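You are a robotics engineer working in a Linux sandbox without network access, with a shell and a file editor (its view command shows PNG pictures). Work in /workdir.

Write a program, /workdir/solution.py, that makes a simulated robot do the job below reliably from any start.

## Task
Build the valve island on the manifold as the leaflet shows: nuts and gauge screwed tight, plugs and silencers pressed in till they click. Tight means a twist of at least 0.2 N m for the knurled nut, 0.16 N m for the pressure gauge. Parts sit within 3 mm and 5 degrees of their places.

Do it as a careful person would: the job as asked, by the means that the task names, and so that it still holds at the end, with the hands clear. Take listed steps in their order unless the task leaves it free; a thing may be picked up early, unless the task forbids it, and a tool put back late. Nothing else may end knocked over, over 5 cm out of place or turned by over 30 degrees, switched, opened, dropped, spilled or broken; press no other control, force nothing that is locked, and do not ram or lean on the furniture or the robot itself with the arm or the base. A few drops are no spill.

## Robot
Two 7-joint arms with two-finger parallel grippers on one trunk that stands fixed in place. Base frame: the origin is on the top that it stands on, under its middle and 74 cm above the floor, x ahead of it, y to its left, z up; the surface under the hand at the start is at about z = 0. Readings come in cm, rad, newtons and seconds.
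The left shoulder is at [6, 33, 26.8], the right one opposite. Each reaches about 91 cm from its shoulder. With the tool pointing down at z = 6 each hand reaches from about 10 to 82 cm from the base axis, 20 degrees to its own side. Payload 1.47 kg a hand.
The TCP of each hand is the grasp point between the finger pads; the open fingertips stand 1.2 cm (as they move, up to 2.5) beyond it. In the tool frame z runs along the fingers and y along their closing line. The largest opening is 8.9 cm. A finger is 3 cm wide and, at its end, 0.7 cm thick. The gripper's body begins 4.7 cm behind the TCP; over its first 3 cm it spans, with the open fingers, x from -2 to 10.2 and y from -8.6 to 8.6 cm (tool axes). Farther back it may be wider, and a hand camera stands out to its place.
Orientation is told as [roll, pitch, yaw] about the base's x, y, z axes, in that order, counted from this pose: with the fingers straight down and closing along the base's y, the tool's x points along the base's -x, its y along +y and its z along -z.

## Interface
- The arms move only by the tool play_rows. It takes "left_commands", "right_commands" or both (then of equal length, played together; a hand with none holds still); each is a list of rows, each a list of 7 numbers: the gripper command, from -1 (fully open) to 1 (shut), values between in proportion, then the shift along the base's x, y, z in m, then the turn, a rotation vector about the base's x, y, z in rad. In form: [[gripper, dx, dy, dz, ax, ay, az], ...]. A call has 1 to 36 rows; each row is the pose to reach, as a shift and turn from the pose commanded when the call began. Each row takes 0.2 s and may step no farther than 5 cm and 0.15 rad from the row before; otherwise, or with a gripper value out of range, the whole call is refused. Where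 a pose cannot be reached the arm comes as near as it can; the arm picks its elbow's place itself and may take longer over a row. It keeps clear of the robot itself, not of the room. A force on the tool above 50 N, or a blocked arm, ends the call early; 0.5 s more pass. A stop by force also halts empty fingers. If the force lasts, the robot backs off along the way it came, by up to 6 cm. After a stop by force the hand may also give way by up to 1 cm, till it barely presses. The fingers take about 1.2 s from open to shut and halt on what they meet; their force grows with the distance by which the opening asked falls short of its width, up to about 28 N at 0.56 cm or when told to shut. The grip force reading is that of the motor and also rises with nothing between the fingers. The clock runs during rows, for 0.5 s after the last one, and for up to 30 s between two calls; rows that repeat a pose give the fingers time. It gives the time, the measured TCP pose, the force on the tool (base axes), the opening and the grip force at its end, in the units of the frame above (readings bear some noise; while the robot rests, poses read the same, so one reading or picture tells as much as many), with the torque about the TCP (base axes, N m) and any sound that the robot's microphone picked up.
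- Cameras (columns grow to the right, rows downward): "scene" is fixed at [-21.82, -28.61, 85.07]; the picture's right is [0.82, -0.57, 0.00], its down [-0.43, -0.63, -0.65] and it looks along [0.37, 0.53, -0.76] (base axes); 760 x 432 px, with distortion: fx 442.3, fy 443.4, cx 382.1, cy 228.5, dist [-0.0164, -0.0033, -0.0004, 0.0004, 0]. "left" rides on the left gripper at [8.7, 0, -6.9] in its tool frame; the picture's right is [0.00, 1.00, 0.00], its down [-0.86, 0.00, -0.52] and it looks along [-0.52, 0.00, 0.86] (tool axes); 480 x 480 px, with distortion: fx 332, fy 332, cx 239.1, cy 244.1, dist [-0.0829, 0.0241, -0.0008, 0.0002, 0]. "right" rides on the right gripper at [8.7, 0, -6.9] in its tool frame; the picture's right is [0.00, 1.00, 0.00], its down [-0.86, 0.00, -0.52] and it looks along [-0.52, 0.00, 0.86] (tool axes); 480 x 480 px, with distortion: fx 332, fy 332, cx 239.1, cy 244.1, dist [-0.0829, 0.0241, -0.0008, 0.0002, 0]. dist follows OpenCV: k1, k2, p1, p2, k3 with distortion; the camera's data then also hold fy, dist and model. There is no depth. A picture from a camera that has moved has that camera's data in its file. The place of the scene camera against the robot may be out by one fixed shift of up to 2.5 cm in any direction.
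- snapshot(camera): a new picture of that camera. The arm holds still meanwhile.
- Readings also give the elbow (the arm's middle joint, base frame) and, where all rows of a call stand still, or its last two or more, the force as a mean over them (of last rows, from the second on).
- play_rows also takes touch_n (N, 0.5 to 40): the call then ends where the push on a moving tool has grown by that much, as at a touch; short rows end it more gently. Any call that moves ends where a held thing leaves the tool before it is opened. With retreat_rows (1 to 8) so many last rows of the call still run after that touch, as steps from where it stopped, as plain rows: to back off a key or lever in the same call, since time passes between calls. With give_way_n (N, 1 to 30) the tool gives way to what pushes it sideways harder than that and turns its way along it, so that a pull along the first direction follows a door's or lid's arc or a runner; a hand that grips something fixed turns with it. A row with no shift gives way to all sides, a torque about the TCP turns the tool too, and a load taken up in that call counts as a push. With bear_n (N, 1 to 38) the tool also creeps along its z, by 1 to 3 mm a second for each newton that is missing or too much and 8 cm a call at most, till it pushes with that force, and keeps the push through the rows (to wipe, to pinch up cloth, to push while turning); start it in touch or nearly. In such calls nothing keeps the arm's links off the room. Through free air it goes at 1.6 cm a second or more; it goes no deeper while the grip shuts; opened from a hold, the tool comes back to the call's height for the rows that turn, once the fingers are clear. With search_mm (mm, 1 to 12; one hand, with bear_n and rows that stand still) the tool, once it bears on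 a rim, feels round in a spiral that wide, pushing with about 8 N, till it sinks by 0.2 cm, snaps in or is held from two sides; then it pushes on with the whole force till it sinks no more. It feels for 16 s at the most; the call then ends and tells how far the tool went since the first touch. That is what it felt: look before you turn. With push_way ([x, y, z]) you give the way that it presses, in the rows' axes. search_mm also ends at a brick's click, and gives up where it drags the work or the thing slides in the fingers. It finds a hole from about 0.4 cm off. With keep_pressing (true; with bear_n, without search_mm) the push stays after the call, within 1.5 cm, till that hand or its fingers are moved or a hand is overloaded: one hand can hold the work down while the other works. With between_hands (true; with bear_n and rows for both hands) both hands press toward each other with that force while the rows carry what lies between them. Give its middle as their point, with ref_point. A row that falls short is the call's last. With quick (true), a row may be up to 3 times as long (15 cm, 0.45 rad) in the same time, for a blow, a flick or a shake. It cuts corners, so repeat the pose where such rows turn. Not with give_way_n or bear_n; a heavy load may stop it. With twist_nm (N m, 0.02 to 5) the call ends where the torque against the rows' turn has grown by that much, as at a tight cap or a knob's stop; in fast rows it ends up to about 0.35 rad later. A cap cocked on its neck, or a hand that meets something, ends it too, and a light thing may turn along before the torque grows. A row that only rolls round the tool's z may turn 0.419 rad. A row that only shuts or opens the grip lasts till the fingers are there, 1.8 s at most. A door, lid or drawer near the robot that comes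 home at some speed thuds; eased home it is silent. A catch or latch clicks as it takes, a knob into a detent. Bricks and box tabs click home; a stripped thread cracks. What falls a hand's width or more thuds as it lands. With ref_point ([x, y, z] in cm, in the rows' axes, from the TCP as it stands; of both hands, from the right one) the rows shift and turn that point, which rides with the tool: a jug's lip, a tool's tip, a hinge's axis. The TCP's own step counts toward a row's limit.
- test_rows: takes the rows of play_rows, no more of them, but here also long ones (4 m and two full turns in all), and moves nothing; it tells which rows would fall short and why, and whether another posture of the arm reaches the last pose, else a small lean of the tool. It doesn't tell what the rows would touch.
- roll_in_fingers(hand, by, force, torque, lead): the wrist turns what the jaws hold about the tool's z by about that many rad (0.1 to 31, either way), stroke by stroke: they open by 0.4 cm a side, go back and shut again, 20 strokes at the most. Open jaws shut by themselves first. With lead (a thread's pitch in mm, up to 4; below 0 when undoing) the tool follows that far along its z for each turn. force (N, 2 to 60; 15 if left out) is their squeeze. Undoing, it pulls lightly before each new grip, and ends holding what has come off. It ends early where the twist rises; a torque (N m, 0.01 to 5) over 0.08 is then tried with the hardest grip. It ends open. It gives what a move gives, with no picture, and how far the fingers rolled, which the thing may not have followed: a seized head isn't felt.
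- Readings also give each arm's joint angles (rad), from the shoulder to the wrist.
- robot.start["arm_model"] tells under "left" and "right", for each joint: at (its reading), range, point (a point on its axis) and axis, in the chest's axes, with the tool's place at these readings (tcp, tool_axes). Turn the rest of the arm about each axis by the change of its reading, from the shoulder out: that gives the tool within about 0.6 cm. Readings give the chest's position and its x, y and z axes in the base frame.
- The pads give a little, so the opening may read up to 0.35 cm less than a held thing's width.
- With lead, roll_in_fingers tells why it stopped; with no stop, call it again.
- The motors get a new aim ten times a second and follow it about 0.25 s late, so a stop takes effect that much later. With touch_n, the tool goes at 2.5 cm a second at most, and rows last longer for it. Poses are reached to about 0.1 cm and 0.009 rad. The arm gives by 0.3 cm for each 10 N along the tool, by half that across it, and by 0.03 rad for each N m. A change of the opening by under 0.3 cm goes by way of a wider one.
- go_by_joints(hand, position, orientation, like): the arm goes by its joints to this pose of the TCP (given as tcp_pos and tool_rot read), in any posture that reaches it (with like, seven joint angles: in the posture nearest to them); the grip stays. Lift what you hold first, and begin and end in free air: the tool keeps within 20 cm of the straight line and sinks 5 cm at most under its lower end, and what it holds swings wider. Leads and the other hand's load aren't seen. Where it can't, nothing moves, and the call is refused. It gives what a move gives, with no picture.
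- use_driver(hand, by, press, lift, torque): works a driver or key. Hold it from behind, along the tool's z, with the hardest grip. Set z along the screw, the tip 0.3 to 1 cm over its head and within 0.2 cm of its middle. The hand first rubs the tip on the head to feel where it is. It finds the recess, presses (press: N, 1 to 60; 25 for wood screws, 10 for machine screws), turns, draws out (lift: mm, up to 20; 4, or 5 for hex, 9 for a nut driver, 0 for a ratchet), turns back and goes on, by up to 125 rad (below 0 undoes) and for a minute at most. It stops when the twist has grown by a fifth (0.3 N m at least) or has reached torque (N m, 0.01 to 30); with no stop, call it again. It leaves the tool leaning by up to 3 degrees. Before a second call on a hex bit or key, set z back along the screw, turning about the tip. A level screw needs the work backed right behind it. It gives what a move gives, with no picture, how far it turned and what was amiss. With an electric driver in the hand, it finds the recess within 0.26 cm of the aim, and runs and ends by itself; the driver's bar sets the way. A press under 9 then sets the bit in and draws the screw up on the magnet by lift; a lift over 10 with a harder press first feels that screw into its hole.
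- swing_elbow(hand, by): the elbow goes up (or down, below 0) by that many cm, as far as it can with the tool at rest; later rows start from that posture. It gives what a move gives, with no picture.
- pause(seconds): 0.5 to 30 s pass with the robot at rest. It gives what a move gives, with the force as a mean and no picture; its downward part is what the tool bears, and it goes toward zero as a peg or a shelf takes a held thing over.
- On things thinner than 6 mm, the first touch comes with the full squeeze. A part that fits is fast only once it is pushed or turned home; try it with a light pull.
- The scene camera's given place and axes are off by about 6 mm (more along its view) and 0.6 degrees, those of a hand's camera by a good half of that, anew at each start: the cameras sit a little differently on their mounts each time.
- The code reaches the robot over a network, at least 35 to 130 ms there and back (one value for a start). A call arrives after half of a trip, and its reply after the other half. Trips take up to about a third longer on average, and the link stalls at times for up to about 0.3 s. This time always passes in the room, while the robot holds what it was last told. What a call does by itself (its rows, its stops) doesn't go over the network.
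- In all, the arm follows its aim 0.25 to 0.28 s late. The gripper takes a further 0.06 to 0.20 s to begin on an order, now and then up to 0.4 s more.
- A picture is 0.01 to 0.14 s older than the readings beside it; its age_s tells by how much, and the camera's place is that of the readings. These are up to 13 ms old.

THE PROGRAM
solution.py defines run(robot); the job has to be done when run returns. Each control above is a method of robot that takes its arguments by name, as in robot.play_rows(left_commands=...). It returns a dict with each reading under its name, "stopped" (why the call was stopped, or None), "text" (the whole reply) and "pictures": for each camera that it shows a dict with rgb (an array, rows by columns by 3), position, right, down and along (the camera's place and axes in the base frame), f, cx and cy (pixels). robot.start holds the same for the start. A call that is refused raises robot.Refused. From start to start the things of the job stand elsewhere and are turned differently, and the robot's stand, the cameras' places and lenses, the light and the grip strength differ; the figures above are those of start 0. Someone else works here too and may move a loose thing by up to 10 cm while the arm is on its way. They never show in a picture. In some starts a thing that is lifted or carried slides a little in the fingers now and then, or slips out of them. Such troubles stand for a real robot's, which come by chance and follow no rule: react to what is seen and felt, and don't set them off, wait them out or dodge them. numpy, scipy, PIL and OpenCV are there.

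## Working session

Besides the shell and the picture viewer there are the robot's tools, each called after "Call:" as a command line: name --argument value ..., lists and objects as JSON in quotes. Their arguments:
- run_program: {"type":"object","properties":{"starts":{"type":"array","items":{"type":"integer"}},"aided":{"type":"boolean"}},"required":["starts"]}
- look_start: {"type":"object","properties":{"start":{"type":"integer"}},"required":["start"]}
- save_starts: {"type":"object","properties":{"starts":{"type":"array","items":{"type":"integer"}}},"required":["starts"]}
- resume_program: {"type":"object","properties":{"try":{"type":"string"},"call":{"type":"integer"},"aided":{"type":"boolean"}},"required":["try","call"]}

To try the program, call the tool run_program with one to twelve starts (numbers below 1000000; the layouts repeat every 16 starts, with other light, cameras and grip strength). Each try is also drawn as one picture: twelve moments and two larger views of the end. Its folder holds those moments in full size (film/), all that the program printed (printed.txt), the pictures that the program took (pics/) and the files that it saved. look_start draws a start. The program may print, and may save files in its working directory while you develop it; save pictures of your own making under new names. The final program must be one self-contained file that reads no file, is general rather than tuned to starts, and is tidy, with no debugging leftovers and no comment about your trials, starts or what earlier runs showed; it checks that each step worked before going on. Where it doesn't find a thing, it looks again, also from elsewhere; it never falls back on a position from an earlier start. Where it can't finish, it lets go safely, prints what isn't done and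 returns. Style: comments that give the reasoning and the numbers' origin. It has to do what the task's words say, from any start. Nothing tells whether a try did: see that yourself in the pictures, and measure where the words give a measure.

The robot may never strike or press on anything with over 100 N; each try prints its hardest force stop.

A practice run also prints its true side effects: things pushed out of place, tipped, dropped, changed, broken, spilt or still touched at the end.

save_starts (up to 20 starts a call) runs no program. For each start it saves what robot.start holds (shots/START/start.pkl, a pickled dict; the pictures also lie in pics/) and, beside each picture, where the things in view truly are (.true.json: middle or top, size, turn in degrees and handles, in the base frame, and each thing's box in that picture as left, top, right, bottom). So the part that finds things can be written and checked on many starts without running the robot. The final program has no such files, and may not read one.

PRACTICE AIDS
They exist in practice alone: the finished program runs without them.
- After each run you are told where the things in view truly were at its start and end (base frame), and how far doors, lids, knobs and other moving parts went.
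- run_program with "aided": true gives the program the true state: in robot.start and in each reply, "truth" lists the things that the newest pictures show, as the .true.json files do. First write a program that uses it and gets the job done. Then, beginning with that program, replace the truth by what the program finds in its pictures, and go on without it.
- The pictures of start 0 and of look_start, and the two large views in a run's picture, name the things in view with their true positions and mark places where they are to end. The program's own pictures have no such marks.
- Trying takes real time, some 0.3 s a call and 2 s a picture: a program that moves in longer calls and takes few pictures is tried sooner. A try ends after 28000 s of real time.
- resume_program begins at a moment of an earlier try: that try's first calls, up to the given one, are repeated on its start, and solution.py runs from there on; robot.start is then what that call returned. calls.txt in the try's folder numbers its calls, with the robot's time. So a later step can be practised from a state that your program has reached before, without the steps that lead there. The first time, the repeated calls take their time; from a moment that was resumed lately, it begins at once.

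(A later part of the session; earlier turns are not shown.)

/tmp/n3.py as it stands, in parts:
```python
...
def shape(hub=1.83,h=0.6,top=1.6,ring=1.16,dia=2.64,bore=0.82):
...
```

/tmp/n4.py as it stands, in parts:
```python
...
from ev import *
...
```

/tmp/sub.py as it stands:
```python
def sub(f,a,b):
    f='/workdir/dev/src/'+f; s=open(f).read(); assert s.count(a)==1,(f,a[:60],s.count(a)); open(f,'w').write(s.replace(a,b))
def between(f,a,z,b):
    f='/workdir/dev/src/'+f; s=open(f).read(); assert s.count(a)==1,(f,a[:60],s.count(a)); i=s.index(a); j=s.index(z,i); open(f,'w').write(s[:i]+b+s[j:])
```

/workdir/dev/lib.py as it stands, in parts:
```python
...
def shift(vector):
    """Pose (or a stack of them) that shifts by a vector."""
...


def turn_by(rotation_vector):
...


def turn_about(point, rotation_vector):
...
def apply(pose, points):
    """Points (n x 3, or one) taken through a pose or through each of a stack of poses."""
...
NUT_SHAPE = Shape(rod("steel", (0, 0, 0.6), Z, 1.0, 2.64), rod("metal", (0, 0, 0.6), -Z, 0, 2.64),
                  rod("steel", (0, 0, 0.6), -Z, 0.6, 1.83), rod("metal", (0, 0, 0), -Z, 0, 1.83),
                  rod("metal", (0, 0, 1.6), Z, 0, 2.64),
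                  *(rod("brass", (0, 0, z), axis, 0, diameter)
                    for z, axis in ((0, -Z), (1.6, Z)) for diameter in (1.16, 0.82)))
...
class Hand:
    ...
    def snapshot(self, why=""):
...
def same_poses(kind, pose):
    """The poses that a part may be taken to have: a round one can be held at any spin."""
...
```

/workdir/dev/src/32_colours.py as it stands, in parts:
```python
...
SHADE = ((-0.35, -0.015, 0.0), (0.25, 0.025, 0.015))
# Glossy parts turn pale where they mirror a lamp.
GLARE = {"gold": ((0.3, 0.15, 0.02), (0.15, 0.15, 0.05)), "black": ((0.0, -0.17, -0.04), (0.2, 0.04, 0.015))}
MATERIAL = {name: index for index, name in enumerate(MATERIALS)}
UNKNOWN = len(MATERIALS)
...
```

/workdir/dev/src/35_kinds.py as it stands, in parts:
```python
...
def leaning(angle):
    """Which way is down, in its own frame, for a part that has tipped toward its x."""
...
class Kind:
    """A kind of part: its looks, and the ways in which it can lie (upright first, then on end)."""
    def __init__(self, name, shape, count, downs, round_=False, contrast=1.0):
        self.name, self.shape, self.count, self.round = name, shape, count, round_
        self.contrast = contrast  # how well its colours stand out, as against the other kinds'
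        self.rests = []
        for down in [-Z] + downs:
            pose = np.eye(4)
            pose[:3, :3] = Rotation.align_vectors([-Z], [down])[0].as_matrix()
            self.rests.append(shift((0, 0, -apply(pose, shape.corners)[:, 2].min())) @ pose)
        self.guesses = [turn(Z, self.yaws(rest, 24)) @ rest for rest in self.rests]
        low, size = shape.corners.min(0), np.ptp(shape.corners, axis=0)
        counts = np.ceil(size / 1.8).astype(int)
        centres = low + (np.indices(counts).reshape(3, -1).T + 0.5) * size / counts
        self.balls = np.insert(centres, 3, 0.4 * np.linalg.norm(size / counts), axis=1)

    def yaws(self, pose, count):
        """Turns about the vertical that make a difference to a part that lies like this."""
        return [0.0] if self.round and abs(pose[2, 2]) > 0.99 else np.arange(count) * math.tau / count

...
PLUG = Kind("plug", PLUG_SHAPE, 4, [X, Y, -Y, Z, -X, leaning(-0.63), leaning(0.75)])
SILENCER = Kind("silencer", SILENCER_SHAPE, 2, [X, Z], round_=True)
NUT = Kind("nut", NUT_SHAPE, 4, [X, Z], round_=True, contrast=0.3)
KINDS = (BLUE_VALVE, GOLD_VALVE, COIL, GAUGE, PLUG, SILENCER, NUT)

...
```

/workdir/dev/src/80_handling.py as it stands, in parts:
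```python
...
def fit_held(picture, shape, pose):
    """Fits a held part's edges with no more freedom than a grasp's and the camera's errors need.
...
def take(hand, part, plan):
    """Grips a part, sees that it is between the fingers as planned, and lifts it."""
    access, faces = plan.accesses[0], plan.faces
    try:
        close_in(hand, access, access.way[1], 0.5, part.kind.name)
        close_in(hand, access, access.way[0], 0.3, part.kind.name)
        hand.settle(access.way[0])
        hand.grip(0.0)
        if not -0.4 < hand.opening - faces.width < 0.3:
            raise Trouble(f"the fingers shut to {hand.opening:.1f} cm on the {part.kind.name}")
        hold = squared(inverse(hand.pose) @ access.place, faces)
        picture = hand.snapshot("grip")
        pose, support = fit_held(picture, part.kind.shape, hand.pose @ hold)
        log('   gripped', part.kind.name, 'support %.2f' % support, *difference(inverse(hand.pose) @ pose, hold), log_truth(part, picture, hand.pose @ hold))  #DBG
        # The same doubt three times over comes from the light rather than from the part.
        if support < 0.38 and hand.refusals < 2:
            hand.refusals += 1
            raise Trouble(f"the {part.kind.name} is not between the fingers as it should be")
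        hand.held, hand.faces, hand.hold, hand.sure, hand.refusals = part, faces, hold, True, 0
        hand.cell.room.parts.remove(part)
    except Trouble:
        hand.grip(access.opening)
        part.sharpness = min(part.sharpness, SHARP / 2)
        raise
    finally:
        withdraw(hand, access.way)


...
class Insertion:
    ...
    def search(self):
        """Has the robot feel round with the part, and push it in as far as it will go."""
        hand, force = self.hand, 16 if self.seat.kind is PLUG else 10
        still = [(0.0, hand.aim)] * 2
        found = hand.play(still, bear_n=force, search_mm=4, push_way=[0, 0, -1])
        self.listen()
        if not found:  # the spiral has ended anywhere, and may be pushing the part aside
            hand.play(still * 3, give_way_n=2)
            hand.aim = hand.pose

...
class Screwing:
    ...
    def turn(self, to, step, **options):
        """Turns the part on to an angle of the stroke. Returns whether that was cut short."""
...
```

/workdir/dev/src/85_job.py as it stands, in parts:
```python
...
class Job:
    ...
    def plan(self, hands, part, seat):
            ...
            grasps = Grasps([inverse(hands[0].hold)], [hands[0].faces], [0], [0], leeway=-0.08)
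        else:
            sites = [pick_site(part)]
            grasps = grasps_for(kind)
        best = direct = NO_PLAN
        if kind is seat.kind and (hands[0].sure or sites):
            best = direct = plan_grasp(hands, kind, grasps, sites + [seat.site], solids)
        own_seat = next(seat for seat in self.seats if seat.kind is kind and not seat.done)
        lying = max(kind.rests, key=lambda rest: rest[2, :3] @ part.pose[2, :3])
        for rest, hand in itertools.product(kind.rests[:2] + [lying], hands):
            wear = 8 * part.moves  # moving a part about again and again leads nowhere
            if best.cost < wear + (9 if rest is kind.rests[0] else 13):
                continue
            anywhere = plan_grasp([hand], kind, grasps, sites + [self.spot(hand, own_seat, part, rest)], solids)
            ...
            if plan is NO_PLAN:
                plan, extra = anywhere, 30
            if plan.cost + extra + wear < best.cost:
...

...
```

View /tmp/a.png

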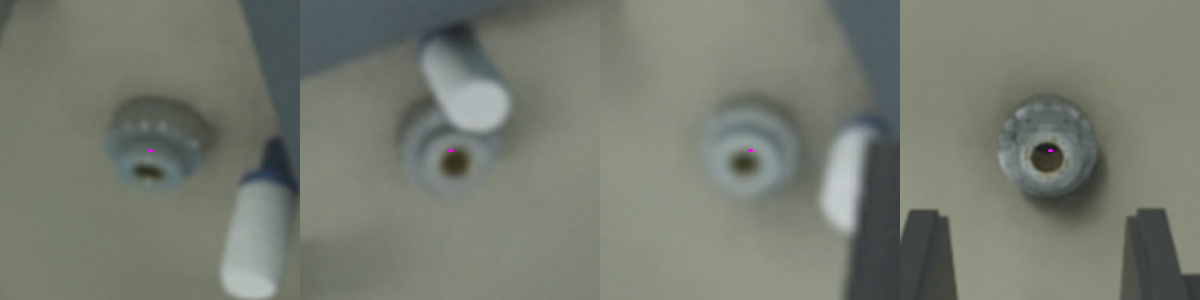

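```bash
cd /workdir; python - <<'E'
import sys; sys.path.insert(0,'/tmp')
from sub import *
between('32_colours.py','# Glossy parts turn pale','MATERIAL = {','''# Glossy parts turn pale where they mirror a lamp, and a nut's rim mirrors the table.
GLARE = {"gold": ((0.3, 0.15, 0.02), (0.15, 0.15, 0.05)),
         "black": ((0.0, -0.17, -0.04), (0.2, 0.04, 0.015)),
         "steel": ((-0.3, -0.045, -0.005), (0.15, 0.03, 0.01))}
''')
between('35_kinds.py','        self.rests = []\n','        self.guesses =','''        self.rests = [self.lying(down) for down in [-Z] + downs]
        self.stages = self.rests[:2]  # how it is set down on its way to being upright
''')
sub('35_kinds.py','''    def yaws(self, pose, count):''','''    def lying(self, down):
        """Its pose on the table with this direction of its own pointing down."""
        pose = turn_by(Rotation.align_vectors([-Z], [down])[0].as_rotvec())
        return shift((0, 0, -apply(pose, self.shape.corners)[:, 2].min())) @ pose

    def yaws(self, pose, count):''')
sub('35_kinds.py','''NUT = Kind("nut", NUT_SHAPE, 4, [X, Z], round_=True, contrast=0.3)
''','''NUT = Kind("nut", NUT_SHAPE, 4, [X, Z, leaning(1.0)], round_=True, contrast=0.3)
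# So near the table the hand can't give an upside-down nut a whole quarter turn. It is let go
# 15 degrees short of that, which is well past its tipping point at 61 degrees.
NUT.stages[1] = NUT.lying(leaning(1.83))
''')
sub('85_job.py','''        lying = max(kind.rests, key=lambda rest: rest[2, :3] @ part.pose[2, :3])
        for rest, hand in itertools.product(kind.rests[:2] + [lying], hands):''','''        ups = same_poses(kind, part.pose)[:, 2, :3]
        lying = max(kind.rests, key=lambda rest: (ups @ rest[2, :3]).max())
        for rest, hand in itertools.product(kind.stages + [lying], hands):''')
sub('85_job.py','plan, extra = anywhere, 30','plan, extra = anywhere, 30 if rest is lying else 22')
sub('80_handling.py','''        picture = hand.snapshot("grip")
''','''        picture = hand.snapshot("grip")
        if part.kind is NUT:  # only from this close are its two sides told apart for sure
            hold = max((hold, hold @ turn_about(NUT_SHAPE.middle, math.pi * Y)),
                       key=lambda hold: fit_held(picture, NUT_SHAPE, hand.pose @ hold)[1])
''')
sub('80_handling.py','''        hand, force = self.hand, 16 if self.seat.kind is PLUG else 10
''','''        # A part that comes free on its stud runs down at a speed that grows with the force.
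        hand, force = self.hand, 16 if self.seat.kind is PLUG else 8 if self.seat.depth > 4 else 10
''')
E
python dev/build.py lib; export OMP_NUM_THREADS=1 OPENBLAS_NUM_THREADS=1; python /tmp/n4.py | head -8; python /tmp/g5.py 44 8 30 10; grep -n "shove" -B6 runs/024_start74/log.txt | head -30 | cut -c1-200; grep -n "50 N\|above 50" -B3 -A3 runs/024_start78/log.txt | cut -c1-420
```

```text
/workdir/dev/lib.py 2707 lines
p104_look.pkl T 10 surprise 1 ('nut', 180, 10) up [10.92  0.36  0.78  1.  ] down [31.1   0.64  1.31  1.  ]
p105_look.pkl T 8 surprise 1 ('nut', 180, 3) up [ 5.14  0.33 -0.46  0.95] down [19.97  0.49  0.81  0.81]
p106_look.pkl T 6 surprise 1 ('nut', 180, 6) up [11.72  0.4   0.51  1.  ] down [32.68  0.68  1.2   1.  ]
p129_over.pkl T 6 surprise 1 ('nut', 0, 6) up [33.96  0.78  1.17  1.  ] down [26.55  0.55  1.18  1.  ]
p130_hover.pkl T 17 surprise 1 ('nut', 180, 13) up [27.23  0.32  1.23  1.  ] down [43.92  0.56  2.1   0.96]
p131_look.pkl T 20 surprise 1 ('nut', 180, 20) up [22.47  0.4   1.29  1.  ] down [41.11  0.68  1.77  1.  ]
p132_look.pkl T 17 surprise 1 ('nut', 180, 17) up [33.1   0.48  1.79  1.  ] down [52.45  0.73  2.34  1.  ]
p133_hover.pkl T 17 surprise 1 ('nut', 180, 17) up [27.29  0.31  1.18  1.  ] down [46.14  0.6   1.85  1.  ]
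nut 1 0 l 9.6 w2.5 lean 45>45 to SEAT t0 (3s)
nut 1 2 r 9.3 w2.5 lean 30>60 to SEAT t0 (3s)
nut 2 0 l 20.5 w2.5 lean 45>30 to [42.   26.77] t105 (5s) | r 8.5 w2.5 lean 30>75 to SEAT t0 (1s)
nut 2 2 l 20.5 w2.5 lean 45>30 to [42.   26.77] t105 (5s) | r 8.5 w2.5 lean 30>75 to SEAT t0 (1s)
nut 3 0 l 6.1 w2.5 lean 42>15 to SEAT t0 (2s)
nut 3 2 r 5.9 w2.5 lean 27>30 to SEAT t0 (2s)
211- 224.3      l go dq 0.02 [39.09, 26.17, 27.76] err [-0.02 -0.06 -0.  ] F [-0.4, 0.5, -0.2] Tz 0.01 op 3.36 0.00 q3,7 -0.33 -0.85  
212- 226.1      l go dq 0.03 [27.04, 54.0, 35.99] err [-0.13 -0.06  0.  ] F [-0.4, -0.2, -0.9] Tz 0.04 op 3.36 0.10 q3,7 -0.73 -0.02  
213- 229.2      r go dq 0.03 [49.01, -4.91, 21.73] err [ 0.04 -0.02  0.01] F [-1.3, 0.9, 0.0] Tz 0.01 op 3.36 0.00 q3,7 -0.10 0.02  
214- 231.4      r go dq 0.03 [10.21, 18.93, 7.02] err [-0.1   0.01  0.05] F [-1.1, -0.1, 0.1] Tz 0.01 op 3.36 0.10 q3,7 0.03 0.01  
215- 231.4    picture 26 right look
216- 231.4    plan blue valve [10.46 24.51  1.7 ] tilt 0 sharp 19 direct no plan
217: 231.4    shove blue valve [10.46 24.51  1.7 ] no plan
218- 231.4 TROUBLE no hand gets at a blue valve
219- 231.4    plan blue valve [10.46 24.51  1.7 ] tilt 0 sharp 19 direct no plan
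220: 231.4    shove blue valve [10.46 24.51  1.7 ] no plan
221- 231.4 TROUBLE no hand gets at a blue valve
222- 231.4    plan blue valve [10.46 24.51  1.7 ] tilt 0 sharp 19 direct no plan
223: 231.4    shove blue valve [10.46 24.51  1.7 ] no plan
224- 231.4 TROUBLE no hand gets at a blue valve
225- 231.4    plan blue valve [10.46 24.51  1.7 ] tilt 0 sharp 19 direct no plan
226: 231.4    shove blue valve [10.46 24.51  1.7 ] no plan
227- 231.4 TROUBLE no hand gets at a blue valve
228- 231.4    plan blue valve [10.46 24.51  1.7 ] tilt 0 sharp 19 direct no plan
229: 231.4    shove blue valve [10.46 24.51  1.7 ] no plan
230- 231.4 TROUBLE no hand gets at a blue valve
231- 231.4    plan blue valve [10.46 24.51  1.7 ] tilt 0 sharp 19 direct no plan
232: 231.4    shove blue valve [10.46 24.51  1.7 ] no plan
233- 231.4 TROUBLE no hand gets at a blue valve
234- 231.4    plan blue valve [10.46 24.51  1.7 ] tilt 0 sharp 19 direct no plan
235: 231.4    shove blue valve [10.46 24.51  1.7 ] no plan
236- 231.4 TROUBLE no hand gets at a blue valve
237- 231.4    plan blue valve [10.46 24.51  1.7 ] tilt 0 sharp 19 direct no plan
238: 231.4    shove blue valve [10.46 24.51  1.7 ] no plan
239- 231.4 TROUBLE no hand gets at a blue valve
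240- 231.4    plan blue valve [10.46 24.51  1.7 ] tilt 0 sharp 19 direct no plan
399- 442.6      l rows2  [31.83, 15.62, 13.95] err [-0.04  0.11 -0.02] F [-0.2, -0.2, -0.1] Tz -0.01 op 2.80 27.90 q3,7 0.01 -1.82  
400- 444.7      l rows15 {'touch_n': 4} [31.86, 15.49, 13.34] err [-0.01 -0.02  0.  ] F [-1.3, 0.2, 0.1] Tz 0.00 op 2.80 27.80 q3,7 0.02 -1.80 stopped in row 7 (left hand): the force on the tool changed by as much as was asked; the commanded pose now li 
401- 444.7       height 3.96 
402: 451.2      l rows2 {'bear_n': 10, 'search_mm': 4, 'push_way': [0, 0, -1]} [31.98, 15.58, 8.85] err [0. 0. 0.] F [-1.6, 0.7, 2.2] Tz -0.02 op 2.80 27.40 q3,7 0.27 -1.38 stopped in row 2 (left hand): the force on the tool passed its limit at 50 N (the readings are from after the  ['the left tool went since the first touch: [0.11, 0.08, -4.5]', 'stops so far: 1, the hardest at 50 N']
403- 451.2       height -0.55 
404: 452.1      l rows1 {'touch_n': 10} [31.99, 15.58, 8.85] err [ 0.01  0.   -0.05] F [-1.0, 0.7, -0.8] Tz 0.01 op 2.80 28.00 q3,7 0.28 -1.38  ['stops so far: 1, the hardest at 50 N']
405- 452.1       height -0.55 
406: 453.3      l rows2  [31.99, 15.58, 8.84] err [ 0.01  0.   -0.06] F [0.1, 0.4, -0.3] Tz -0.02 op 3.57 0.00 q3,7 0.28 -1.38  ['stops so far: 1, the hardest at 50 N']
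407: 454.8      l rows4  [31.89, 15.31, 14.14] err [-0.09 -0.27 -0.04] F [-0.4, -0.6, 0.0] Tz -0.01 op 3.57 0.00 q3,7 0.06 -1.76  ['stops so far: 1, the hardest at 50 N']
408: 455.8      l rows2  [29.86, 15.36, 17.61] err [ 0.05 -0.24 -0.04] F [-0.4, -0.2, 0.9] Tz -0.01 op 3.57 0.20 q3,7 0.00 -1.90  ['stops so far: 1, the hardest at 50 N']
409- 455.8    upright left cost 0.16 span 0 [ 0.64 -0.54  0.    2.74 -0.    0.94 -1.52]
410: 457.7      l rows2  [29.86, 15.36, 17.58] err [ 0.05 -0.24 -0.07] F [0.5, -1.0, -0.2] Tz 0.00 op 0.02 23.00 q3,7 0.00 -1.90  ['stops so far: 1, the hardest at 50 N']
411: 459.2      l go dq 0.01 [29.5, 15.59, 16.04] err [-0.02 -0.01  0.03] F [0.7, 0.2, 0.4] Tz -0.01 op 0.02 22.80 q3,7 0.01 -1.51  ['stops so far: 1, the hardest at 50 N']
412: 461.3      l rows7 {'touch_n': 6} [29.4, 15.66, 12.65] err [-0.12  0.06 -0.06] F [-0.4, -0.7, -1.2] Tz -0.01 op 0.02 22.40 q3,7 0.00 -1.52  ['stops so far: 1, the hardest at 50 N']
413: 462.3      l rows2  [29.55, 15.59, 12.64] err [-0.05  0.03 -0.11] F [-0.4, 0.7, 0.4] Tz -0.01 op 0.02 22.50 q3,7 0.00 -1.52  ['stops so far: 1, the hardest at 50 N']
414: 466.6      l rows20 {'touch_n': 20} [29.6, 15.64, 11.03] err [ 0.05  0.06 -0.  ] F [0.1, -1.2, 0.5] Tz -0.01 op 0.02 22.20 q3,7 0.00 -1.52 stopped in row 18 (left hand): the force on the tool changed by as much as was asked; the commanded pose now l ['stops so far: 1, the hardest at 50 N']
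415- 466.6    pressed coil of station 4 0.02
416: 467.8      l rows3  [29.5, 15.7, 14.61] err [-0.05  0.12  0.1 ] F [-0.7, 0.1, -0.1] Tz -0.02 op 0.02 22.20 q3,7 0.00 -1.52  ['stops so far: 1, the hardest at 50 N']
417: 468.7      l rows1  [29.47, 15.73, 16.2] err [-0.05  0.13  0.19] F [0.4, 0.0, -0.7] Tz -0.03 op 0.02 22.80 q3,7 0.00 -1.52  ['stops so far: 1, the hardest at 50 N']
418- 468.7 SEAT nut of station 1
419- 468.7    plan nut [39.25 -8.5   2.8 ] tilt 0 sharp 7 direct left cost 1.8 w2.5 0.6 at [39.25 -8.5   5.43] lean 0 open 3.7 q [ 0.9   0.3   0.    1.93  0.    0.91 -1.46] | 0.2 at [33.37 32.41 12.03] lean 0 open 3.3 q [ 0.02 -0.66  0.    2.75 -0.    1.04 -1.55]
420: 470.8      l go dq 0.05 [39.28, -8.57, 13.6] err [ 0.03 -0.07 -0.03] F [0.4, 0.5, 0.8] Tz -0.01 op 0.02 22.50 q3,7 0.05 -1.44  ['stops so far: 1, the hardest at 50 N']
421: 472.4      l rows2  [39.21, -8.45, 13.62] err [-0.04  0.05 -0.01] F [0.0, 0.2, -0.2] Tz 0.03 op 3.71 0.00 q3,7 0.05 -1.44  ['stops so far: 1, the hardest at 50 N']
422- 472.4    picture 46 left hover
423- 472.4    seen True sharp 17 TRUTH off [ 0.03  0.07 -0.  ] dyaw 10.1 tilt 0.0/0
424- 472.4    plan nut [39.33 -8.63  2.8 ] tilt 0 sharp 17 direct left cost 1.8 w2.5 0.3 at [39.33 -8.63  5.43] lean 0 open 3.7 q [ 0.9   0.31  0.    1.92  0.    0.91 -1.41] | 0.4 at [33.37 32.41 12.03] lean 0 open 3.3 q [ 0.02 -0.66  0.    2.75 -0.    1.04 -1.55]
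425: 475.2      l rows1  [39.29, -8.68, 13.64] err [-0.04 -0.05  0.01] F [0.3, 0.5, -0.1] Tz -0.02 op 3.71 0.20 q3,7 0.04 -1.40  ['stops so far: 1, the hardest at 50 N']
426: 478.7      l rows14 {'touch_n': 6} [39.25, -8.6, 6.69] err [-0.08  0.03  0.06] F [0.0, -0.1, -0.4] Tz -0.02 op 3.71 0.20 q3,7 0.05 -1.39  ['stops so far: 1, the hardest at 50 N']
427: 480.3      l rows5 {'touch_n': 6} [39.36, -8.52, 5.57] err [0.03 0.11 0.14] F [0.1, -0.3, 0.3] Tz 0.01 op 3.71 0.10 q3,7 0.05 -1.39  ['stops so far: 1, the hardest at 50 N']
428: 481.4      l rows2  [39.26, -8.74, 5.38] err [-0.05 -0.02  0.06] F [-1.0, -0.1, 0.2] Tz -0.01 op 3.71 0.10 q3,7 0.05 -1.38  ['stops so far: 1, the hardest at 50 N']
429: 482.4      l rows2  [39.29, -8.61, 5.46] err [-0.07  0.03  0.1 ] F [0.6, -0.3, 0.6] Tz 0.01 op 3.71 0.10 q3,7 0.05 -1.38  ['stops so far: 1, the hardest at 50 N']
430: 484.1      l rows2  [39.29, -8.61, 5.46] err [-0.07  0.03  0.1 ] F [-0.9, -0.6, 0.2] Tz 0.00 op 2.58 28.20 q3,7 0.05 -1.38  ['stops so far: 1, the hardest at 50 N']
431- 484.1    picture 47 left grip
432- 484.1    gripped nut support 0.69 [-0.02  0.03 -0.  ] [ 0. -0.  0.] TRUTH off [ 0.   -0.01 -0.  ] dyaw -123.9 tilt 0.1/0
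433: 485.3      l rows2  [39.36, -8.55, 6.6] err [-0.    0.09 -0.03] F [0.7, -0.6, -0.4] Tz -0.03 op 2.58 27.80 q3,7 0.06 -1.39  ['stops so far: 1, the hardest at 50 N']
434: 486.7      l rows3  [39.43, -8.59, 13.63] err [0.1  0.04 0.  ] F [0.7, -0.1, -0.2] Tz 0.01 op 2.58 27.90 q3,7 0.07 -1.39  ['stops so far: 1, the hardest at 50 N']
435- 486.7    plan nut [39.33 -8.63  2.8 ] tilt 0 sharp 17 direct left cost 0.4 w2.5 0.4 at [33.37 32.4  12.06] lean 0 open 3.3 q [ 0.02 -0.66  0.    2.75  0.    1.05 -1.55]
436: 488.8      l go dq 0.02 [33.35, 32.47, 18.05] err [-0.02  0.06 -0.01] F [0.2, -0.5, -0.2] Tz 0.03 op 2.58 27.90 q3,7 -0.02 -1.54  ['stops so far: 1, the hardest at 50 N']
437- 488.8    picture 48 left hold
438- 488.8    hold nut support 0.70 TRUTH off [ 0.05 -0.02 -0.01] dyaw -123.9 tilt 0.0/0
439: 491.5      l rows9 {'touch_n': 6} [33.36, 32.44, 13.82] err [-0.01  0.04  0.01] F [-0.2, 0.4, -0.4] Tz 0.00 op 2.58 28.10 q3,7 -0.03 -1.54  ['stops so far: 1, the hardest at 50 N']
440: 494.3      l rows11 {'touch_n': 4} [33.37, 32.39, 12.86] err [-0.   -0.01  0.  ] F [-0.3, -0.5, 0.0] Tz 0.05 op 2.52 27.40 q3,7 -0.03 -1.53 stopped in row 11 (left hand): the force on the tool changed by as much as was asked; the commanded pose now l ['stops so far: 1, the hardest at 50 N']
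441- 494.3       height 0.80 
442: 496.5      l rows8 {'twist_nm': 0.2} [33.36, 32.4, 12.83] err [-0.   -0.01  0.07] F [1.0, 4.2, -0.3] Tz 0.09 op 2.52 28.10 q3,7 -0.24 -2.41  ['stops so far: 1, the hardest at 50 N']
443: 498.0      l rows2  [33.33, 32.29, 12.81] err [-0.03 -0.12  0.05] F [0.1, 0.0, 0.1] Tz 0.02 op 3.33 0.00 q3,7 -0.24 -2.41  ['stops so far: 1, the hardest at 50 N']
444: 499.0      l rows2  [33.28, 32.36, 14.08] err [-0.08 -0.05  0.02] F [0.3, -0.3, -0.1] Tz -0.03 op 3.33 0.10 q3,7 -0.24 -2.41  ['stops so far: 1, the hardest at 50 N']
445: 500.0      l rows2  [33.34, 32.3, 18.1] err [-0.03 -0.11  0.04] F [-0.7, -0.3, 0.3] Tz -0.03 op 3.33 0.00 q3,7 -0.22 -2.40  ['stops so far: 1, the hardest at 50 N']
446- 500.0    upright left cost 2.11 span 16 [ 0.02 -0.63  0.    2.78 -0.    0.99  1.4 ]
447: 505.4      l go dq 0.03 [33.33, 32.38, 16.54] err [-0.04 -0.03 -0.01] F [1.3, 0.3, -0.5] Tz 0.01 op 3.33 0.00 q3,7 0.02 1.38  ['stops so far: 1, the hardest at 50 N']
448: 506.5      l rows2  [33.34, 32.38, 16.56] err [-0.03 -0.03  0.01] F [0.8, -0.5, 0.2] Tz 0.01 op 3.33 0.10 q3,7 0.02 1.38  ['stops so far: 1, the hardest at 50 N']
449: 509.1      l rows10 {'touch_n': 6} [33.37, 32.42, 11.49] err [-0.    0.01 -0.06] F [0.2, 0.0, 0.7] Tz 0.02 op 3.33 0.10 q3,7 0.03 1.38  ['stops so far: 1, the hardest at 50 N']
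450: 510.7      l rows2  [33.38, 32.42, 11.5] err [ 0.01  0.01 -0.05] F [1.4, -0.6, 0.0] Tz 0.01 op 2.52 27.60 q3,7 0.03 1.38  ['stops so far: 1, the hardest at 50 N']
451: 513.2      l rows9 {'twist_nm': 0.13} [33.36, 32.39, 11.46] err [-0.01 -0.02 -0.  ] F [0.3, -0.5, -0.1] Tz -0.01 op 2.49 27.70 q3,7 -0.61 -1.35  ['stops so far: 1, the hardest at 50 N']
452: 517.5      l rows13  [33.37, 32.38, 11.54] err [-0.   -0.03 -0.01] F [-1.7, -2.6, 0.5] Tz 0.01 op 2.51 27.40 q3,7 0.03 1.38  ['stops so far: 1, the hardest at 50 N']
453: 519.9      l rows9 {'twist_nm': 0.13} [33.4, 32.45, 11.48] err [0.03 0.04 0.02] F [2.4, 4.0, -0.4] Tz 0.04 op 2.51 28.10 q3,7 -0.59 -1.37  ['stops so far: 1, the hardest at 50 N']
454: 524.4      l rows13  [33.37, 32.34, 11.58] err [-0.   -0.07  0.03] F [2.4, -1.4, -0.7] Tz 0.02 op 2.55 27.50 q3,7 0.02 1.38  ['stops so far: 1, the hardest at 50 N']
455: 526.8      l rows9 {'twist_nm': 0.13} [33.41, 32.49, 11.5] err [0.04 0.08 0.04] F [-0.7, -0.9, 3.6] Tz 0.04 op 2.50 28.00 q3,7 -0.59 -1.37  ['stops so far: 1, the hardest at 50 N']
456: 530.9      l rows13  [33.41, 32.52, 11.68] err [0.04 0.11 0.13] F [2.0, -0.9, 0.0] Tz 0.01 op 2.54 28.40 q3,7 0.02 1.38  ['stops so far: 1, the hardest at 50 N']
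457: 533.4      l rows9 {'twist_nm': 0.13} [33.35, 32.33, 11.6] err [-0.02 -0.08  0.14] F [-0.4, -2.8, 5.5] Tz 0.02 op 2.54 28.00 q3,7 -0.60 -1.37  ['stops so far: 1, the hardest at 50 N']
458: 538.5      l rows13  [33.39, 32.48, 11.52] err [ 0.02  0.07 -0.03] F [0.5, -0.4, -0.4] Tz 0.03 op 2.54 28.60 q3,7 0.04 1.37  ['stops so far: 1, the hardest at 50 N']
459: 541.0      l rows9 {'twist_nm': 0.13} [33.36, 32.37, 11.45] err [-0.01 -0.04 -0.01] F [-0.1, -0.5, 0.3] Tz 0.02 op 2.54 27.70 q3,7 -0.58 -1.37  ['stops so far: 1, the hardest at 50 N']
460: 545.2      l rows13  [33.39, 32.41, 11.56] err [ 0.02 -0.    0.01] F [-0.3, -0.5, 0.4] Tz 0.02 op 2.54 28.10 q3,7 0.03 1.39  ['stops so far: 1, the hardest at 50 N']
461: 547.7      l rows9 {'twist_nm': 0.13} [33.39, 32.44, 11.51] err [0.02 0.03 0.05] F [-1.6, 1.4, 2.8] Tz 0.03 op 2.54 27.20 q3,7 -0.59 -1.37  ['stops so far: 1, the hardest at 50 N']
462: 552.0      l rows13  [33.39, 32.47, 11.53] err [ 0.02  0.06 -0.02] F [2.7, -0.9, -0.1] Tz 0.01 op 2.59 28.30 q3,7 0.05 1.38  ['stops so far: 1, the hardest at 50 N']
463: 554.4      l rows9 {'twist_nm': 0.13} [33.37, 32.4, 11.47] err [-0.   -0.01  0.01] F [5.6, -2.0, -0.3] Tz 0.02 op 2.59 27.80 q3,7 -0.60 -1.37  ['stops so far: 1, the hardest at 50 N']
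464: 559.2      l rows13  [33.37, 32.31, 11.53] err [-0.   -0.1  -0.02] F [0.8, 0.1, 0.6] Tz 0.01 op 2.59 27.90 q3,7 0.04 1.38  ['stops so far: 1, the hardest at 50 N']
465: 561.6      l rows9 {'twist_nm': 0.13} [33.38, 32.49, 11.48] err [0.01 0.08 0.02] F [0.9, 3.1, 0.3] Tz 0.03 op 2.59 27.90 q3,7 -0.58 -1.38  ['stops so far: 1, the hardest at 50 N']
466: 566.1      l rows13  [33.39, 32.41, 11.54] err [ 0.02 -0.   -0.01] F [2.5, -1.0, -0.4] Tz 0.03 op 2.59 27.80 q3,7 0.04 1.38  ['stops so far: 1, the hardest at 50 N']
467: 568.6      l rows9 {'twist_nm': 0.13} [33.38, 32.41, 11.47] err [ 0.01 -0.    0.01] F [-0.2, -1.4, 3.0] Tz -0.03 op 2.59 27.60 q3,7 -0.58 -1.38  ['stops so far: 1, the hardest at 50 N']
468: 572.9      l rows13  [33.39, 32.43, 11.59] err [0.02 0.02 0.04] F [3.0, 0.0, 0.3] Tz 0.01 op 2.55 28.00 q3,7 0.06 1.36  ['stops so far: 1, the hardest at 50 N']
469: 575.4      l rows9 {'twist_nm': 0.13} [33.36, 32.41, 11.53] err [-0.01 -0.    0.07] F [-1.4, -0.4, 2.9] Tz 0.02 op 2.55 27.10 q3,7 -0.58 -1.38  ['stops so far: 1, the hardest at 50 N']
470: 579.8      l rows13  [33.39, 32.42, 11.61] err [0.02 0.01 0.06] F [1.6, -0.8, 0.5] Tz -0.04 op 2.55 28.40 q3,7 0.06 1.36  ['stops so far: 1, the hardest at 50 N']
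< truncated lines 118-568 >
...err [-0.04 -0.03  0.  ] F [0.2, 0.0, 0.0] Tz 0.01 op 1.61 28.00 q3,7 0.01 1.32 stopped in row 8 (left hand): the force on the tool changed by as much as was asked; the commanded pose now li ['heard: snap', 'stops so far: 1, the hardest at 50 N']
922-1282.4       height -0.00 clicked
923:1283.8      l rows2  [28.46, 38.82, 5.6] err [ 0.04 -0.07 -0.02] F [-0.4, 0.1, -0.2] Tz -0.03 op 2.39 0.10 q3,7 0.01 1.32  ['stops so far: 1, the hardest at 50 N']
924:1284.8      l rows2  [28.34, 38.85, 7.76] err [-0.08 -0.04  0.06] F [-0.2, -0.8, 0.2] Tz 0.02 op 2.39 0.00 q3,7 0.01 1.32  ['stops so far: 1, the hardest at 50 N']
925:1285.9      l rows2  [28.27, 38.72, 11.7] err [-0.08 -0.1   0.  ] F [0.8, 0.8, -0.7] Tz 0.00 op 2.39 0.00 q3,7 0.01 1.32  ['stops so far: 1, the hardest at 50 N']
926-1285.9    picture 89 left seated
927-1285.9    SEATED near silencer support 0.50 [ 0.04 -0.03  0.02] [-0.01  0.    0.  ] TRUTH off [-0.05 -0.   -0.05] dyaw -96.8 tilt 0.0/0
928-1285.9 SEAT gauge
929-1285.9    plan gauge [17.95 -7.92  1.94] tilt 0 sharp 19 direct left cost 0.8 w4.2 0.5 at [17.95 -7.92  4.22] lean 0 open 5.4 q [1.29 0.01 0.   2.36 0.   0.78 1.33] | 0.3 at [31.03  9.01  5.92] lean 0 open 5.0 q [ 0.76 -0.23  0.    2.64 -0.    0.74 -0.02]
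930:1287.6      l go dq 0.00 [28.3, 38.64, 16.79] err [ 0.06 -0.09  0.06] F [0.4, 0.3, -0.6] Tz 0.03 op 2.39 0.00 q3,7 0.02 1.32  ['stops so far: 1, the hardest at 50 N']
931:1290.1      l go dq 0.13 [17.85, -8.04, 12.46] err [-0.1  -0.12  0.04] F [-0.8, -0.4, -0.2] Tz -0.03 op 2.39 0.10 q3,7 0.13 1.34  ['stops so far: 1, the hardest at 50 N']
932:1291.7      l rows2  [17.94, -7.96, 12.43] err [-0.01 -0.04  0.01] F [0.5, 0.1, 1.1] Tz -0.01 op 5.39 0.10 q3,7 0.12 1.34  ['stops so far: 1, the hardest at 50 N']
933-1291.7    picture 90 left hover
934-1291.7    seen True sharp 17 
935-1291.7    plan gauge [17.9  -7.96  1.94] tilt 0 sharp 17 direct left cost 0.2 w4.2 0.0 at [17.9  -7.96  4.22] lean 0 open 5.4 q [1.29 0.01 0.   2.35 0.   0.78 1.37] | 0.2 at [31.03  9.01  5.92] lean 0 open 5.0 q [ 0.76 -0.23  0.    2.64 -0.    0.74 -0.02]
936:1293.3      l rows1  [17.94, -7.96, 12.43] err [ 0.04 -0.    0.01] F [0.4, -0.1, 1.1] Tz -0.02 op 5.39 0.20 q3,7 0.12 1.37  ['stops so far: 1, the hardest at 50 N']
937:1296.8      l rows14 {'touch_n': 6} [17.9, -7.82, 5.46] err [-0.    0.14  0.04] F [0.3, -0.1, 0.7] Tz 0.01 op 5.39 0.10 q3,7 0.05 1.38  ['stops so far: 1, the hardest at 50 N']
938:1298.4      l rows5 {'touch_n': 6} [17.85, -7.91, 4.26] err [-0.05  0.05  0.04] F [-0.4, -0.5, -0.5] Tz 0.03 op 5.39 0.10 q3,7 0.05 1.39  ['stops so far: 1, the hardest at 50 N']
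939:1299.4      l rows2  [17.95, -7.97, 4.26] err [0.01 0.02 0.07] F [0.2, 0.5, -0.4] Tz -0.02 op 5.39 0.10 q3,7 0.05 1.39  ['stops so far: 1, the hardest at 50 N']
940:1301.1      l rows2  [17.95, -7.97, 4.26] err [0.01 0.02 0.07] F [0.2, -0.7, 0.5] Tz 0.03 op 4.16 26.40 q3,7 0.05 1.39  ['stops so far: 1, the hardest at 50 N']
941-1301.1    picture 91 left grip
942-1301.1    gripped gauge support 0.74 [-0.04  0.02  0.01] [ 0. -0. -0.] 
943:1302.3      l rows2  [17.98, -7.94, 5.5] err [0.04 0.05 0.08] F [0.4, 0.4, -0.4] Tz -0.01 op 4.16 26.10 q3,7 0.05 1.39  ['stops so far: 1, the hardest at 50 N']
944:1303.5      l rows3  [17.95, -7.85, 12.29] err [ 0.05  0.11 -0.13] F [0.0, 0.3, -1.0] Tz -0.01 op 4.16 25.80 q3,7 0.06 1.38  ['stops so far: 1, the hardest at 50 N']
945-1303.5    plan gauge [17.9  -7.96  1.94] tilt 0 sharp 17 direct left cost 0.2 w4.2 0.2 at [31.07  8.97  5.96] lean 0 open 5.0 q [ 0.76 -0.23  0.    2.64 -0.    0.74 -0.02]
946:1306.0      l go dq 0.00 [31.07, 9.04, 11.79] err [0.   0.07 0.03] F [0.3, -0.1, -1.0] Tz -0.05 op 4.16 26.40 q3,7 0.00 -0.01  ['stops so far: 1, the hardest at 50 N']
947-1306.0    picture 92 left hold
948-1306.0    hold gauge support 0.75 
949:1308.6      l rows9 {'touch_n': 6} [31.06, 8.96, 7.65] err [-0.01 -0.01  0.14] F [0.5, 0.1, -0.7] Tz 0.02 op 4.16 26.70 q3,7 0.01 -0.01  ['stops so far: 1, the hardest at 50 N']
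950:1310.9      l rows12 {'touch_n': 4} [31.06, 8.97, 6.92] err [-0.01 -0.    0.  ] F [-1.2, 0.0, -0.4] Tz -0.03 op 4.16 26.80 q3,7 0.01 -0.01 stopped in row 8 (left hand): the force on the tool changed by as much as was asked; the commanded pose now li ['stops so far: 1, the hardest at 50 N']
951-1310.9       height 0.96 
952:1318.0      l rows2 {'bear_n': 10, 'search_mm': 4, 'push_way': [0, 0, -1]} [31.0, 9.01, 6.55] err [0. 0. 0.] F [0.0, -0.2, 0.2] Tz 0.00 op 4.16 26.70 q3,7 0.01 -0.01 stopped in row 2 (left hand): it sank and bears again, or is held from two sides; the commanded pose is now th ['the left tool went since the first touch: [-0.09, 0.07, -0.36]', 'stops so far: 1, the hardest at 50 N']
953-1318.0       height 0.59 
954:1321.0      l rows12 {'twist_nm': 0.2} [31.0, 9.01, 6.51] err [-0.04 -0.03  0.06] F [-2.9, -1.0, 1.2] Tz 0.01 op 4.16 26.00 q3,7 -0.05 -1.49  ['stops so far: 1, the hardest at 50 N']
955:1322.9      l rows2  [31.0, 9.01, 6.51] err [-0.04 -0.03  0.06] F [-0.4, -0.7, 0.2] Tz 0.00 op 4.96 0.00 q3,7 -0.05 -1.49  ['stops so far: 1, the hardest at 50 N']
956:1324.1      l rows2  [31.06, 9.14, 7.91] err [0.02 0.1  0.15] F [0.1, 0.1, -0.1] Tz 0.01 op 4.96 0.00 q3,7 -0.05 -1.50  ['stops so far: 1, the hardest at 50 N']
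957:1325.2      l rows2  [30.94, 9.06, 11.85] err [-0.06  0.09  0.09] F [0.1, 0.1, -0.3] Tz 0.03 op 4.96 0.00 q3,7 -0.04 -1.49  ['stops so far: 1, the hardest at 50 N']
958-1325.2    upright left cost 4.13 span 6 [ 0.76 -0.21  0.    2.65 -0.    0.71 -0.22]
959:1327.8      l go dq 0.03 [31.03, 8.97, 11.02] err [-0.   -0.04  0.05] F [-0.5, -0.4, 0.1] Tz -0.02 op 4.96 0.10 q3,7 0.03 -0.23  ['stops so far: 1, the hardest at 50 N']
960:1329.7      l rows2  [31.02, 8.98, 11.0] err [-0.01 -0.03  0.03] F [0.8, -0.6, 0.3] Tz -0.01 op 5.12 0.00 q3,7 0.03 -0.23  ['stops so far: 1, the hardest at 50 N']
961:1332.4      l rows10 {'touch_n': 6} [31.02, 8.97, 6.03] err [-0.01 -0.04  0.06] F [-0.5, 0.0, 0.0] Tz -0.01 op 5.12 0.10 q3,7 0.04 -0.22  ['stops so far: 1, the hardest at 50 N']
962:1334.3      l rows2  [31.02, 8.99, 6.05] err [-0.01 -0.02  0.08] F [0.1, 0.1, 0.0] Tz 0.00 op 4.16 27.30 q3,7 0.04 -0.23  ['stops so far: 1, the hardest at 50 N']
963:1336.4      l rows7 {'twist_nm': 0.13} [31.0, 8.99, 6.03] err [-0.03 -0.02  0.1 ] F [-3.1, -1.3, 0.9] Tz 0.02 op 4.16 27.00 q3,7 -0.01 -1.38  ['stops so far: 1, the hardest at 50 N']
964:1341.0      l rows8  [31.07, 8.92, 6.01] err [ 0.04 -0.09  0.04] F [0.2, -0.3, -0.5] Tz -0.01 op 4.16 26.90 q3,7 0.07 -0.22  ['stops so far: 1, the hardest at 50 N']
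965:1343.0      l rows7 {'twist_nm': 0.13} [30.94, 8.91, 6.0] err [-0.09 -0.1   0.07] F [-3.1, -1.1, 1.1] Tz 0.01 op 4.16 27.30 q3,7 0.03 -1.37  ['stops so far: 1, the hardest at 50 N']
966:1347.4      l rows8  [31.0, 9.01, 5.99] err [-0.03  0.    0.02] F [0.3, 0.2, -0.4] Tz 0.01 op 4.16 27.60 q3,7 0.10 -0.22  ['stops so far: 1, the hardest at 50 N']
967:1349.4      l rows7 {'twist_nm': 0.13} [31.0, 9.01, 5.96] err [-0.03  0.    0.03] F [-4.1, -0.9, 0.2] Tz 0.01 op 4.16 27.50 q3,7 0.05 -1.39  ['stops so far: 1, the hardest at 50 N']
968:1353.5      l rows8  [31.02, 8.98, 6.09] err [-0.01 -0.03  0.12] F [-0.2, -0.5, -0.2] Tz -0.02 op 4.16 27.50 q3,7 0.13 -0.23  ['stops so far: 1, the hardest at 50 N']
969:1355.6      l rows7 {'twist_nm': 0.13} [30.99, 8.98, 6.07] err [-0.04 -0.03  0.14] F [-3.2, -1.2, 2.5] Tz 0.01 op 4.16 27.40 q3,7 0.08 -1.39  ['stops so far: 1, the hardest at 50 N']
970:1358.9      l rows8  [31.03, 8.96, 6.07] err [-0.   -0.05  0.1 ] F [0.5, -0.9, -0.5] Tz 0.00 op 4.16 27.10 q3,7 0.15 -0.23  ['stops so far: 1, the hardest at 50 N']
971:1361.0      l rows7 {'twist_nm': 0.13} [30.98, 8.96, 6.05] err [-0.05 -0.05  0.12] F [-4.7, 0.3, 3.8] Tz 0.03 op 4.16 26.30 q3,7 0.10 -1.39  ['stops so far: 1, the hardest at 50 N']
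972:1364.6      l rows8  [31.06, 8.91, 6.07] err [ 0.03 -0.1   0.1 ] F [-1.4, -1.8, 0.3] Tz 0.00 op 4.16 28.00 q3,7 0.17 -0.24  ['stops so far: 1, the hardest at 50 N']
973:1366.6      l rows7 {'twist_nm': 0.13} [30.95, 8.91, 6.04] err [-0.08 -0.1   0.11] F [-1.6, -3.4, -0.2] Tz 0.02 op 4.16 27.90 q3,7 0.13 -1.39  ['stops so far: 1, the hardest at 50 N']
974:1370.3      l rows8  [31.0, 9.0, 6.09] err [-0.03 -0.01  0.12] F [0.7, 0.6, 0.3] Tz 0.00 op 4.16 27.50 q3,7 0.20 -0.24  ['stops so far: 1, the hardest at 50 N']
975:1372.4      l rows7 {'twist_nm': 0.13} [30.98, 9.0, 6.06] err [-0.05 -0.01  0.13] F [-3.1, 1.8, 3.2] Tz 0.03 op 4.16 27.00 q3,7 0.15 -1.40  ['stops so far: 1, the hardest at 50 N']
976:1376.6      l rows8  [31.02, 8.98, 5.93] err [-0.01 -0.03 -0.04] F [-0.3, 0.0, 0.6] Tz 0.00 op 4.16 27.20 q3,7 0.22 -0.24  ['stops so far: 1, the hardest at 50 N']
977:1378.7      l rows7 {'twist_nm': 0.13} [31.0, 8.98, 5.9] err [-0.03 -0.03 -0.03] F [-2.6, 1.0, 0.3] Tz 0.01 op 4.16 27.50 q3,7 0.16 -1.39  ['stops so far: 1, the hardest at 50 N']
978:1382.0      l rows8  [31.06, 8.92, 6.02] err [ 0.03 -0.09  0.05] F [-2.3, -2.4, -0.6] Tz 0.00 op 4.16 27.20 q3,7 0.23 -0.24  ['stops so far: 1, the hardest at 50 N']
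979:1384.0      l rows7 {'twist_nm': 0.13} [30.95, 8.89, 5.99] err [-0.08 -0.12  0.06] F [-1.4, -2.2, 0.3] Tz 0.02 op 4.16 27.50 q3,7 0.18 -1.40  ['stops so far: 1, the hardest at 50 N']
980:1387.9      l rows8  [31.02, 8.95, 6.13] err [-0.01 -0.06  0.16] F [0.3, 0.7, 2.1] Tz -0.02 op 4.16 27.20 q3,7 0.25 -0.24  ['stops so far: 1, the hardest at 50 N']
981:1390.0      l rows7 {'twist_nm': 0.13} [30.95, 8.96, 6.1] err [-0.08 -0.05  0.17] F [-4.1, -0.9, 4.1] Tz 0.06 op 4.16 27.30 q3,7 0.19 -1.41  ['stops so far: 1, the hardest at 50 N']
982:1393.7      l rows8  [31.07, 8.92, 6.11] err [ 0.04 -0.09  0.14] F [-0.6, 0.1, 3.2] Tz 0.03 op 4.16 26.70 q3,7 0.26 -0.25  ['stops so far: 1, the hardest at 50 N']
983:1395.7      l rows7 {'twist_nm': 0.13} [30.94, 8.9, 6.07] err [-0.09 -0.11  0.14] F [-4.6, -1.3, 4.0] Tz 0.03 op 4.16 26.90 q3,7 0.21 -1.40  ['stops so far: 1, the hardest at 50 N']
984:1399.6      l rows8  [31.02, 8.98, 6.07] err [-0.01 -0.03  0.1 ] F [-0.9, 1.1, 0.0] Tz -0.02 op 4.16 27.30 q3,7 0.27 -0.25  ['stops so far: 1, the hardest at 50 N']
985:1401.6      l rows7 {'twist_nm': 0.13} [30.97, 8.98, 6.03] err [-0.06 -0.03  0.1 ] F [-1.4, -2.8, 0.4] Tz 0.06 op 4.16 28.10 q3,7 0.21 -1.41  ['stops so far: 1, the hardest at 50 N']
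986:1405.1      l rows8  [30.99, 9.02, 6.03] err [-0.04  0.01  0.06] F [0.1, 0.5, 0.0] Tz 0.00 op 4.16 27.90 q3,7 0.28 -0.25  ['stops so far: 1, the hardest at 50 N']
987:1407.2      l rows7 {'twist_nm': 0.13} [31.03, 9.02, 6.0] err [-0.    0.01  0.07] F [-0.2, 2.7, 1.4] Tz 0.04 op 4.16 27.80 q3,7 0.22 -1.40  ['stops so far: 1, the hardest at 50 N']
988:1410.5      l rows8  [31.03, 8.98, 5.91] err [-0.   -0.03 -0.06] F [-1.5, -0.7, 0.8] Tz 0.01 op 4.16 26.40 q3,7 0.29 -0.25  ['stops so far: 1, the hardest at 50 N']
989:1412.5      l rows7 {'twist_nm': 0.13} [30.98, 8.98, 5.88] err [-0.05 -0.03 -0.05] F [-0.2, -3.3, 0.0] Tz 0.03 op 4.16 27.20 q3,7 0.23 -1.40  ['stops so far: 1, the hardest at 50 N']
990:1416.1      l rows8  [31.0, 8.99, 6.0] err [-0.03 -0.02  0.03] F [0.0, 0.1, -0.2] Tz 0.03 op 4.16 27.00 q3,7 0.30 -0.25  ['stops so far: 1, the hardest at 50 N']
991:1418.1      l rows7 {'twist_nm': 0.13} [30.98, 8.99, 5.98] err [-0.05 -0.02  0.05] F [-2.0, -2.3, 0.6] Tz 0.05 op 4.16 27.40 q3,7 0.24 -1.40  ['stops so far: 1, the hardest at 50 N']
992:1421.6      l rows8  [31.01, 9.03, 6.12] err [-0.02  0.02  0.15] F [-3.7, -0.4, 3.1] Tz 0.02 op 4.16 27.00 q3,7 0.30 -0.26  ['stops so far: 1, the hardest at 50 N']
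993:1423.7      l rows7 {'twist_nm': 0.13} [31.0, 9.02, 6.09] err [-0.03  0.01  0.16] F [-4.9, -0.6, 3.1] Tz 0.02 op 4.16 26.90 q3,7 0.24 -1.41  ['stops so far: 1, the hardest at 50 N']
994:1427.6      l rows8  [31.03, 9.0, 6.09] err [-0.   -0.01  0.12] F [-3.2, -1.6, 0.9] Tz -0.05 op 4.12 27.00 q3,7 0.31 -0.26  ['stops so far: 1, the hardest at 50 N']
995:1429.7      l rows7 {'twist_nm': 0.13} [30.98, 8.97, 6.04] err [-0.05 -0.04  0.11] F [-3.2, -2.1, 1.9] Tz 0.03 op 4.12 27.40 q3,7 0.25 -1.41  ['stops so far: 1, the hardest at 50 N']
996:1433.4      l rows8  [31.01, 9.0, 6.04] err [-0.02 -0.01  0.07] F [0.3, 0.3, 0.9] Tz 0.03 op 4.12 27.20 q3,7 0.31 -0.25  ['stops so far: 1, the hardest at 50 N']
997:1435.5      l rows7 {'twist_nm': 0.13} [30.99, 9.0, 6.01] err [-0.04 -0.01  0.08] F [0.6, 0.3, -0.2] Tz 0.01 op 4.12 26.70 q3,7 0.25 -1.41  ['stops so far: 1, the hardest at 50 N']
998:1439.4      l rows8  [30.94, 9.1, 6.03] err [-0.09  0.09  0.06] F [-0.4, -0.4, 0.2] Tz 0.04 op 4.12 26.20 q3,7 0.32 -0.26  ['stops so far: 1, the hardest at 50 N']
999:1441.5      l rows7 {'twist_nm': 0.13} [31.06, 9.08, 6.0] err [0.03 0.07 0.07] F [-0.6, 4.3, 0.0] Tz 0.02 op 4.12 27.20 q3,7 0.26 -1.40  ['stops so far: 1, the hardest at 50 N']
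1000:1445.3      l rows8  [31.06, 8.93, 6.04] err [ 0.03 -0.08  0.07] F [-1.9, -1.5, 2.9] Tz 0.01 op 4.12 27.20 q3,7 0.32 -0.25  ['stops so far: 1, the hardest at 50 N']
1001:1447.6      l rows7 {'twist_nm': 0.13} [30.95, 8.92, 6.0] err [0. 0. 0.] F [-1.1, -0.1, 0.3] Tz 0.06 op 4.12 27.50 q3,7 0.26 -1.40 stopped in row 7 (left hand): the torque grew by the amount asked; the commanded pose is now the measured one ['stops so far: 1, the hardest at 50 N']
1002:1451.2      l rows8  [30.98, 9.04, 6.0] err [-0.05  0.03  0.03] F [0.0, -0.2, -0.5] Tz 0.00 op 4.12 27.60 q3,7 0.33 -0.26  ['stops so far: 1, the hardest at 50 N']
1003:1452.3      l rows2  [30.98, 9.04, 6.0] err [-0.05  0.03  0.03] F [-1.0, 1.0, 3.9] Tz 0.16 op 4.12 27.30 q3,7 0.32 -0.30  ['stops so far: 1, the hardest at 50 N']
1004:1453.3      l rows2  [30.98, 9.05, 6.0] err [-0.05  0.04  0.03] F [-1.1, -3.6, 0.2] Tz 0.22 op 4.12 27.30 q3,7 0.32 -0.35  ['stops so far: 1, the hardest at 50 N']
1005:1454.4      l rows2  [30.98, 9.04, 6.0] err [-0.05  0.03  0.04] F [-0.4, -0.7, 0.5] Tz 0.25 op 4.12 27.30 q3,7 0.32 -0.40  ['stops so far: 1, the hardest at 50 N']
1006:1455.4      l rows2  [30.99, 9.04, 6.0] err [-0.04  0.03  0.04] F [-2.6, 0.5, 1.5] Tz 0.26 op 4.12 27.30 q3,7 0.32 -0.44  ['stops so far: 1, the hardest at 50 N']
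1007-1455.4    twists [0.16 0.22 0.25 0.26] most 0.26 turned 23.41
1008:1456.7      l rows2  [31.08, 8.98, 6.0] err [ 0.05 -0.03  0.04] F [-0.7, -0.7, 0.7] Tz 0.01 op 5.13 0.10 q3,7 0.32 -0.45  ['stops so far: 1, the hardest at 50 N']
1009:1457.9      l rows3  [31.05, 9.0, 9.61] err [ 0.02 -0.01  0.14] F [0.4, -0.2, 0.4] Tz 0.03 op 5.13 0.00 q3,7 0.31 -0.48  ['stops so far: 1, the hardest at 50 N']
1010:1458.8      l rows1  [31.16, 8.93, 11.12] err [ 0.13 -0.08  0.15] F [0.3, -0.1, -0.1] Tz 0.05 op 5.13 0.00 q3,7 0.30 -0.49  ['stops so far: 1, the hardest at 50 N']
1011-1458.8    picture 93 left seated
1012-1458.8    SEATED gauge support 0.76 [-0.09  0.06 -0.03] [0.01 0.01 0.01] 
1013:1461.0      l go dq 0.03 [27.13, 54.14, 36.02] err [-0.02  0.07  0.01] F [-0.2, 0.7, 0.0] Tz -0.04 op 5.13 0.10 q3,7 -0.74 -0.02  ['stops so far: 1, the hardest at 50 N']
```

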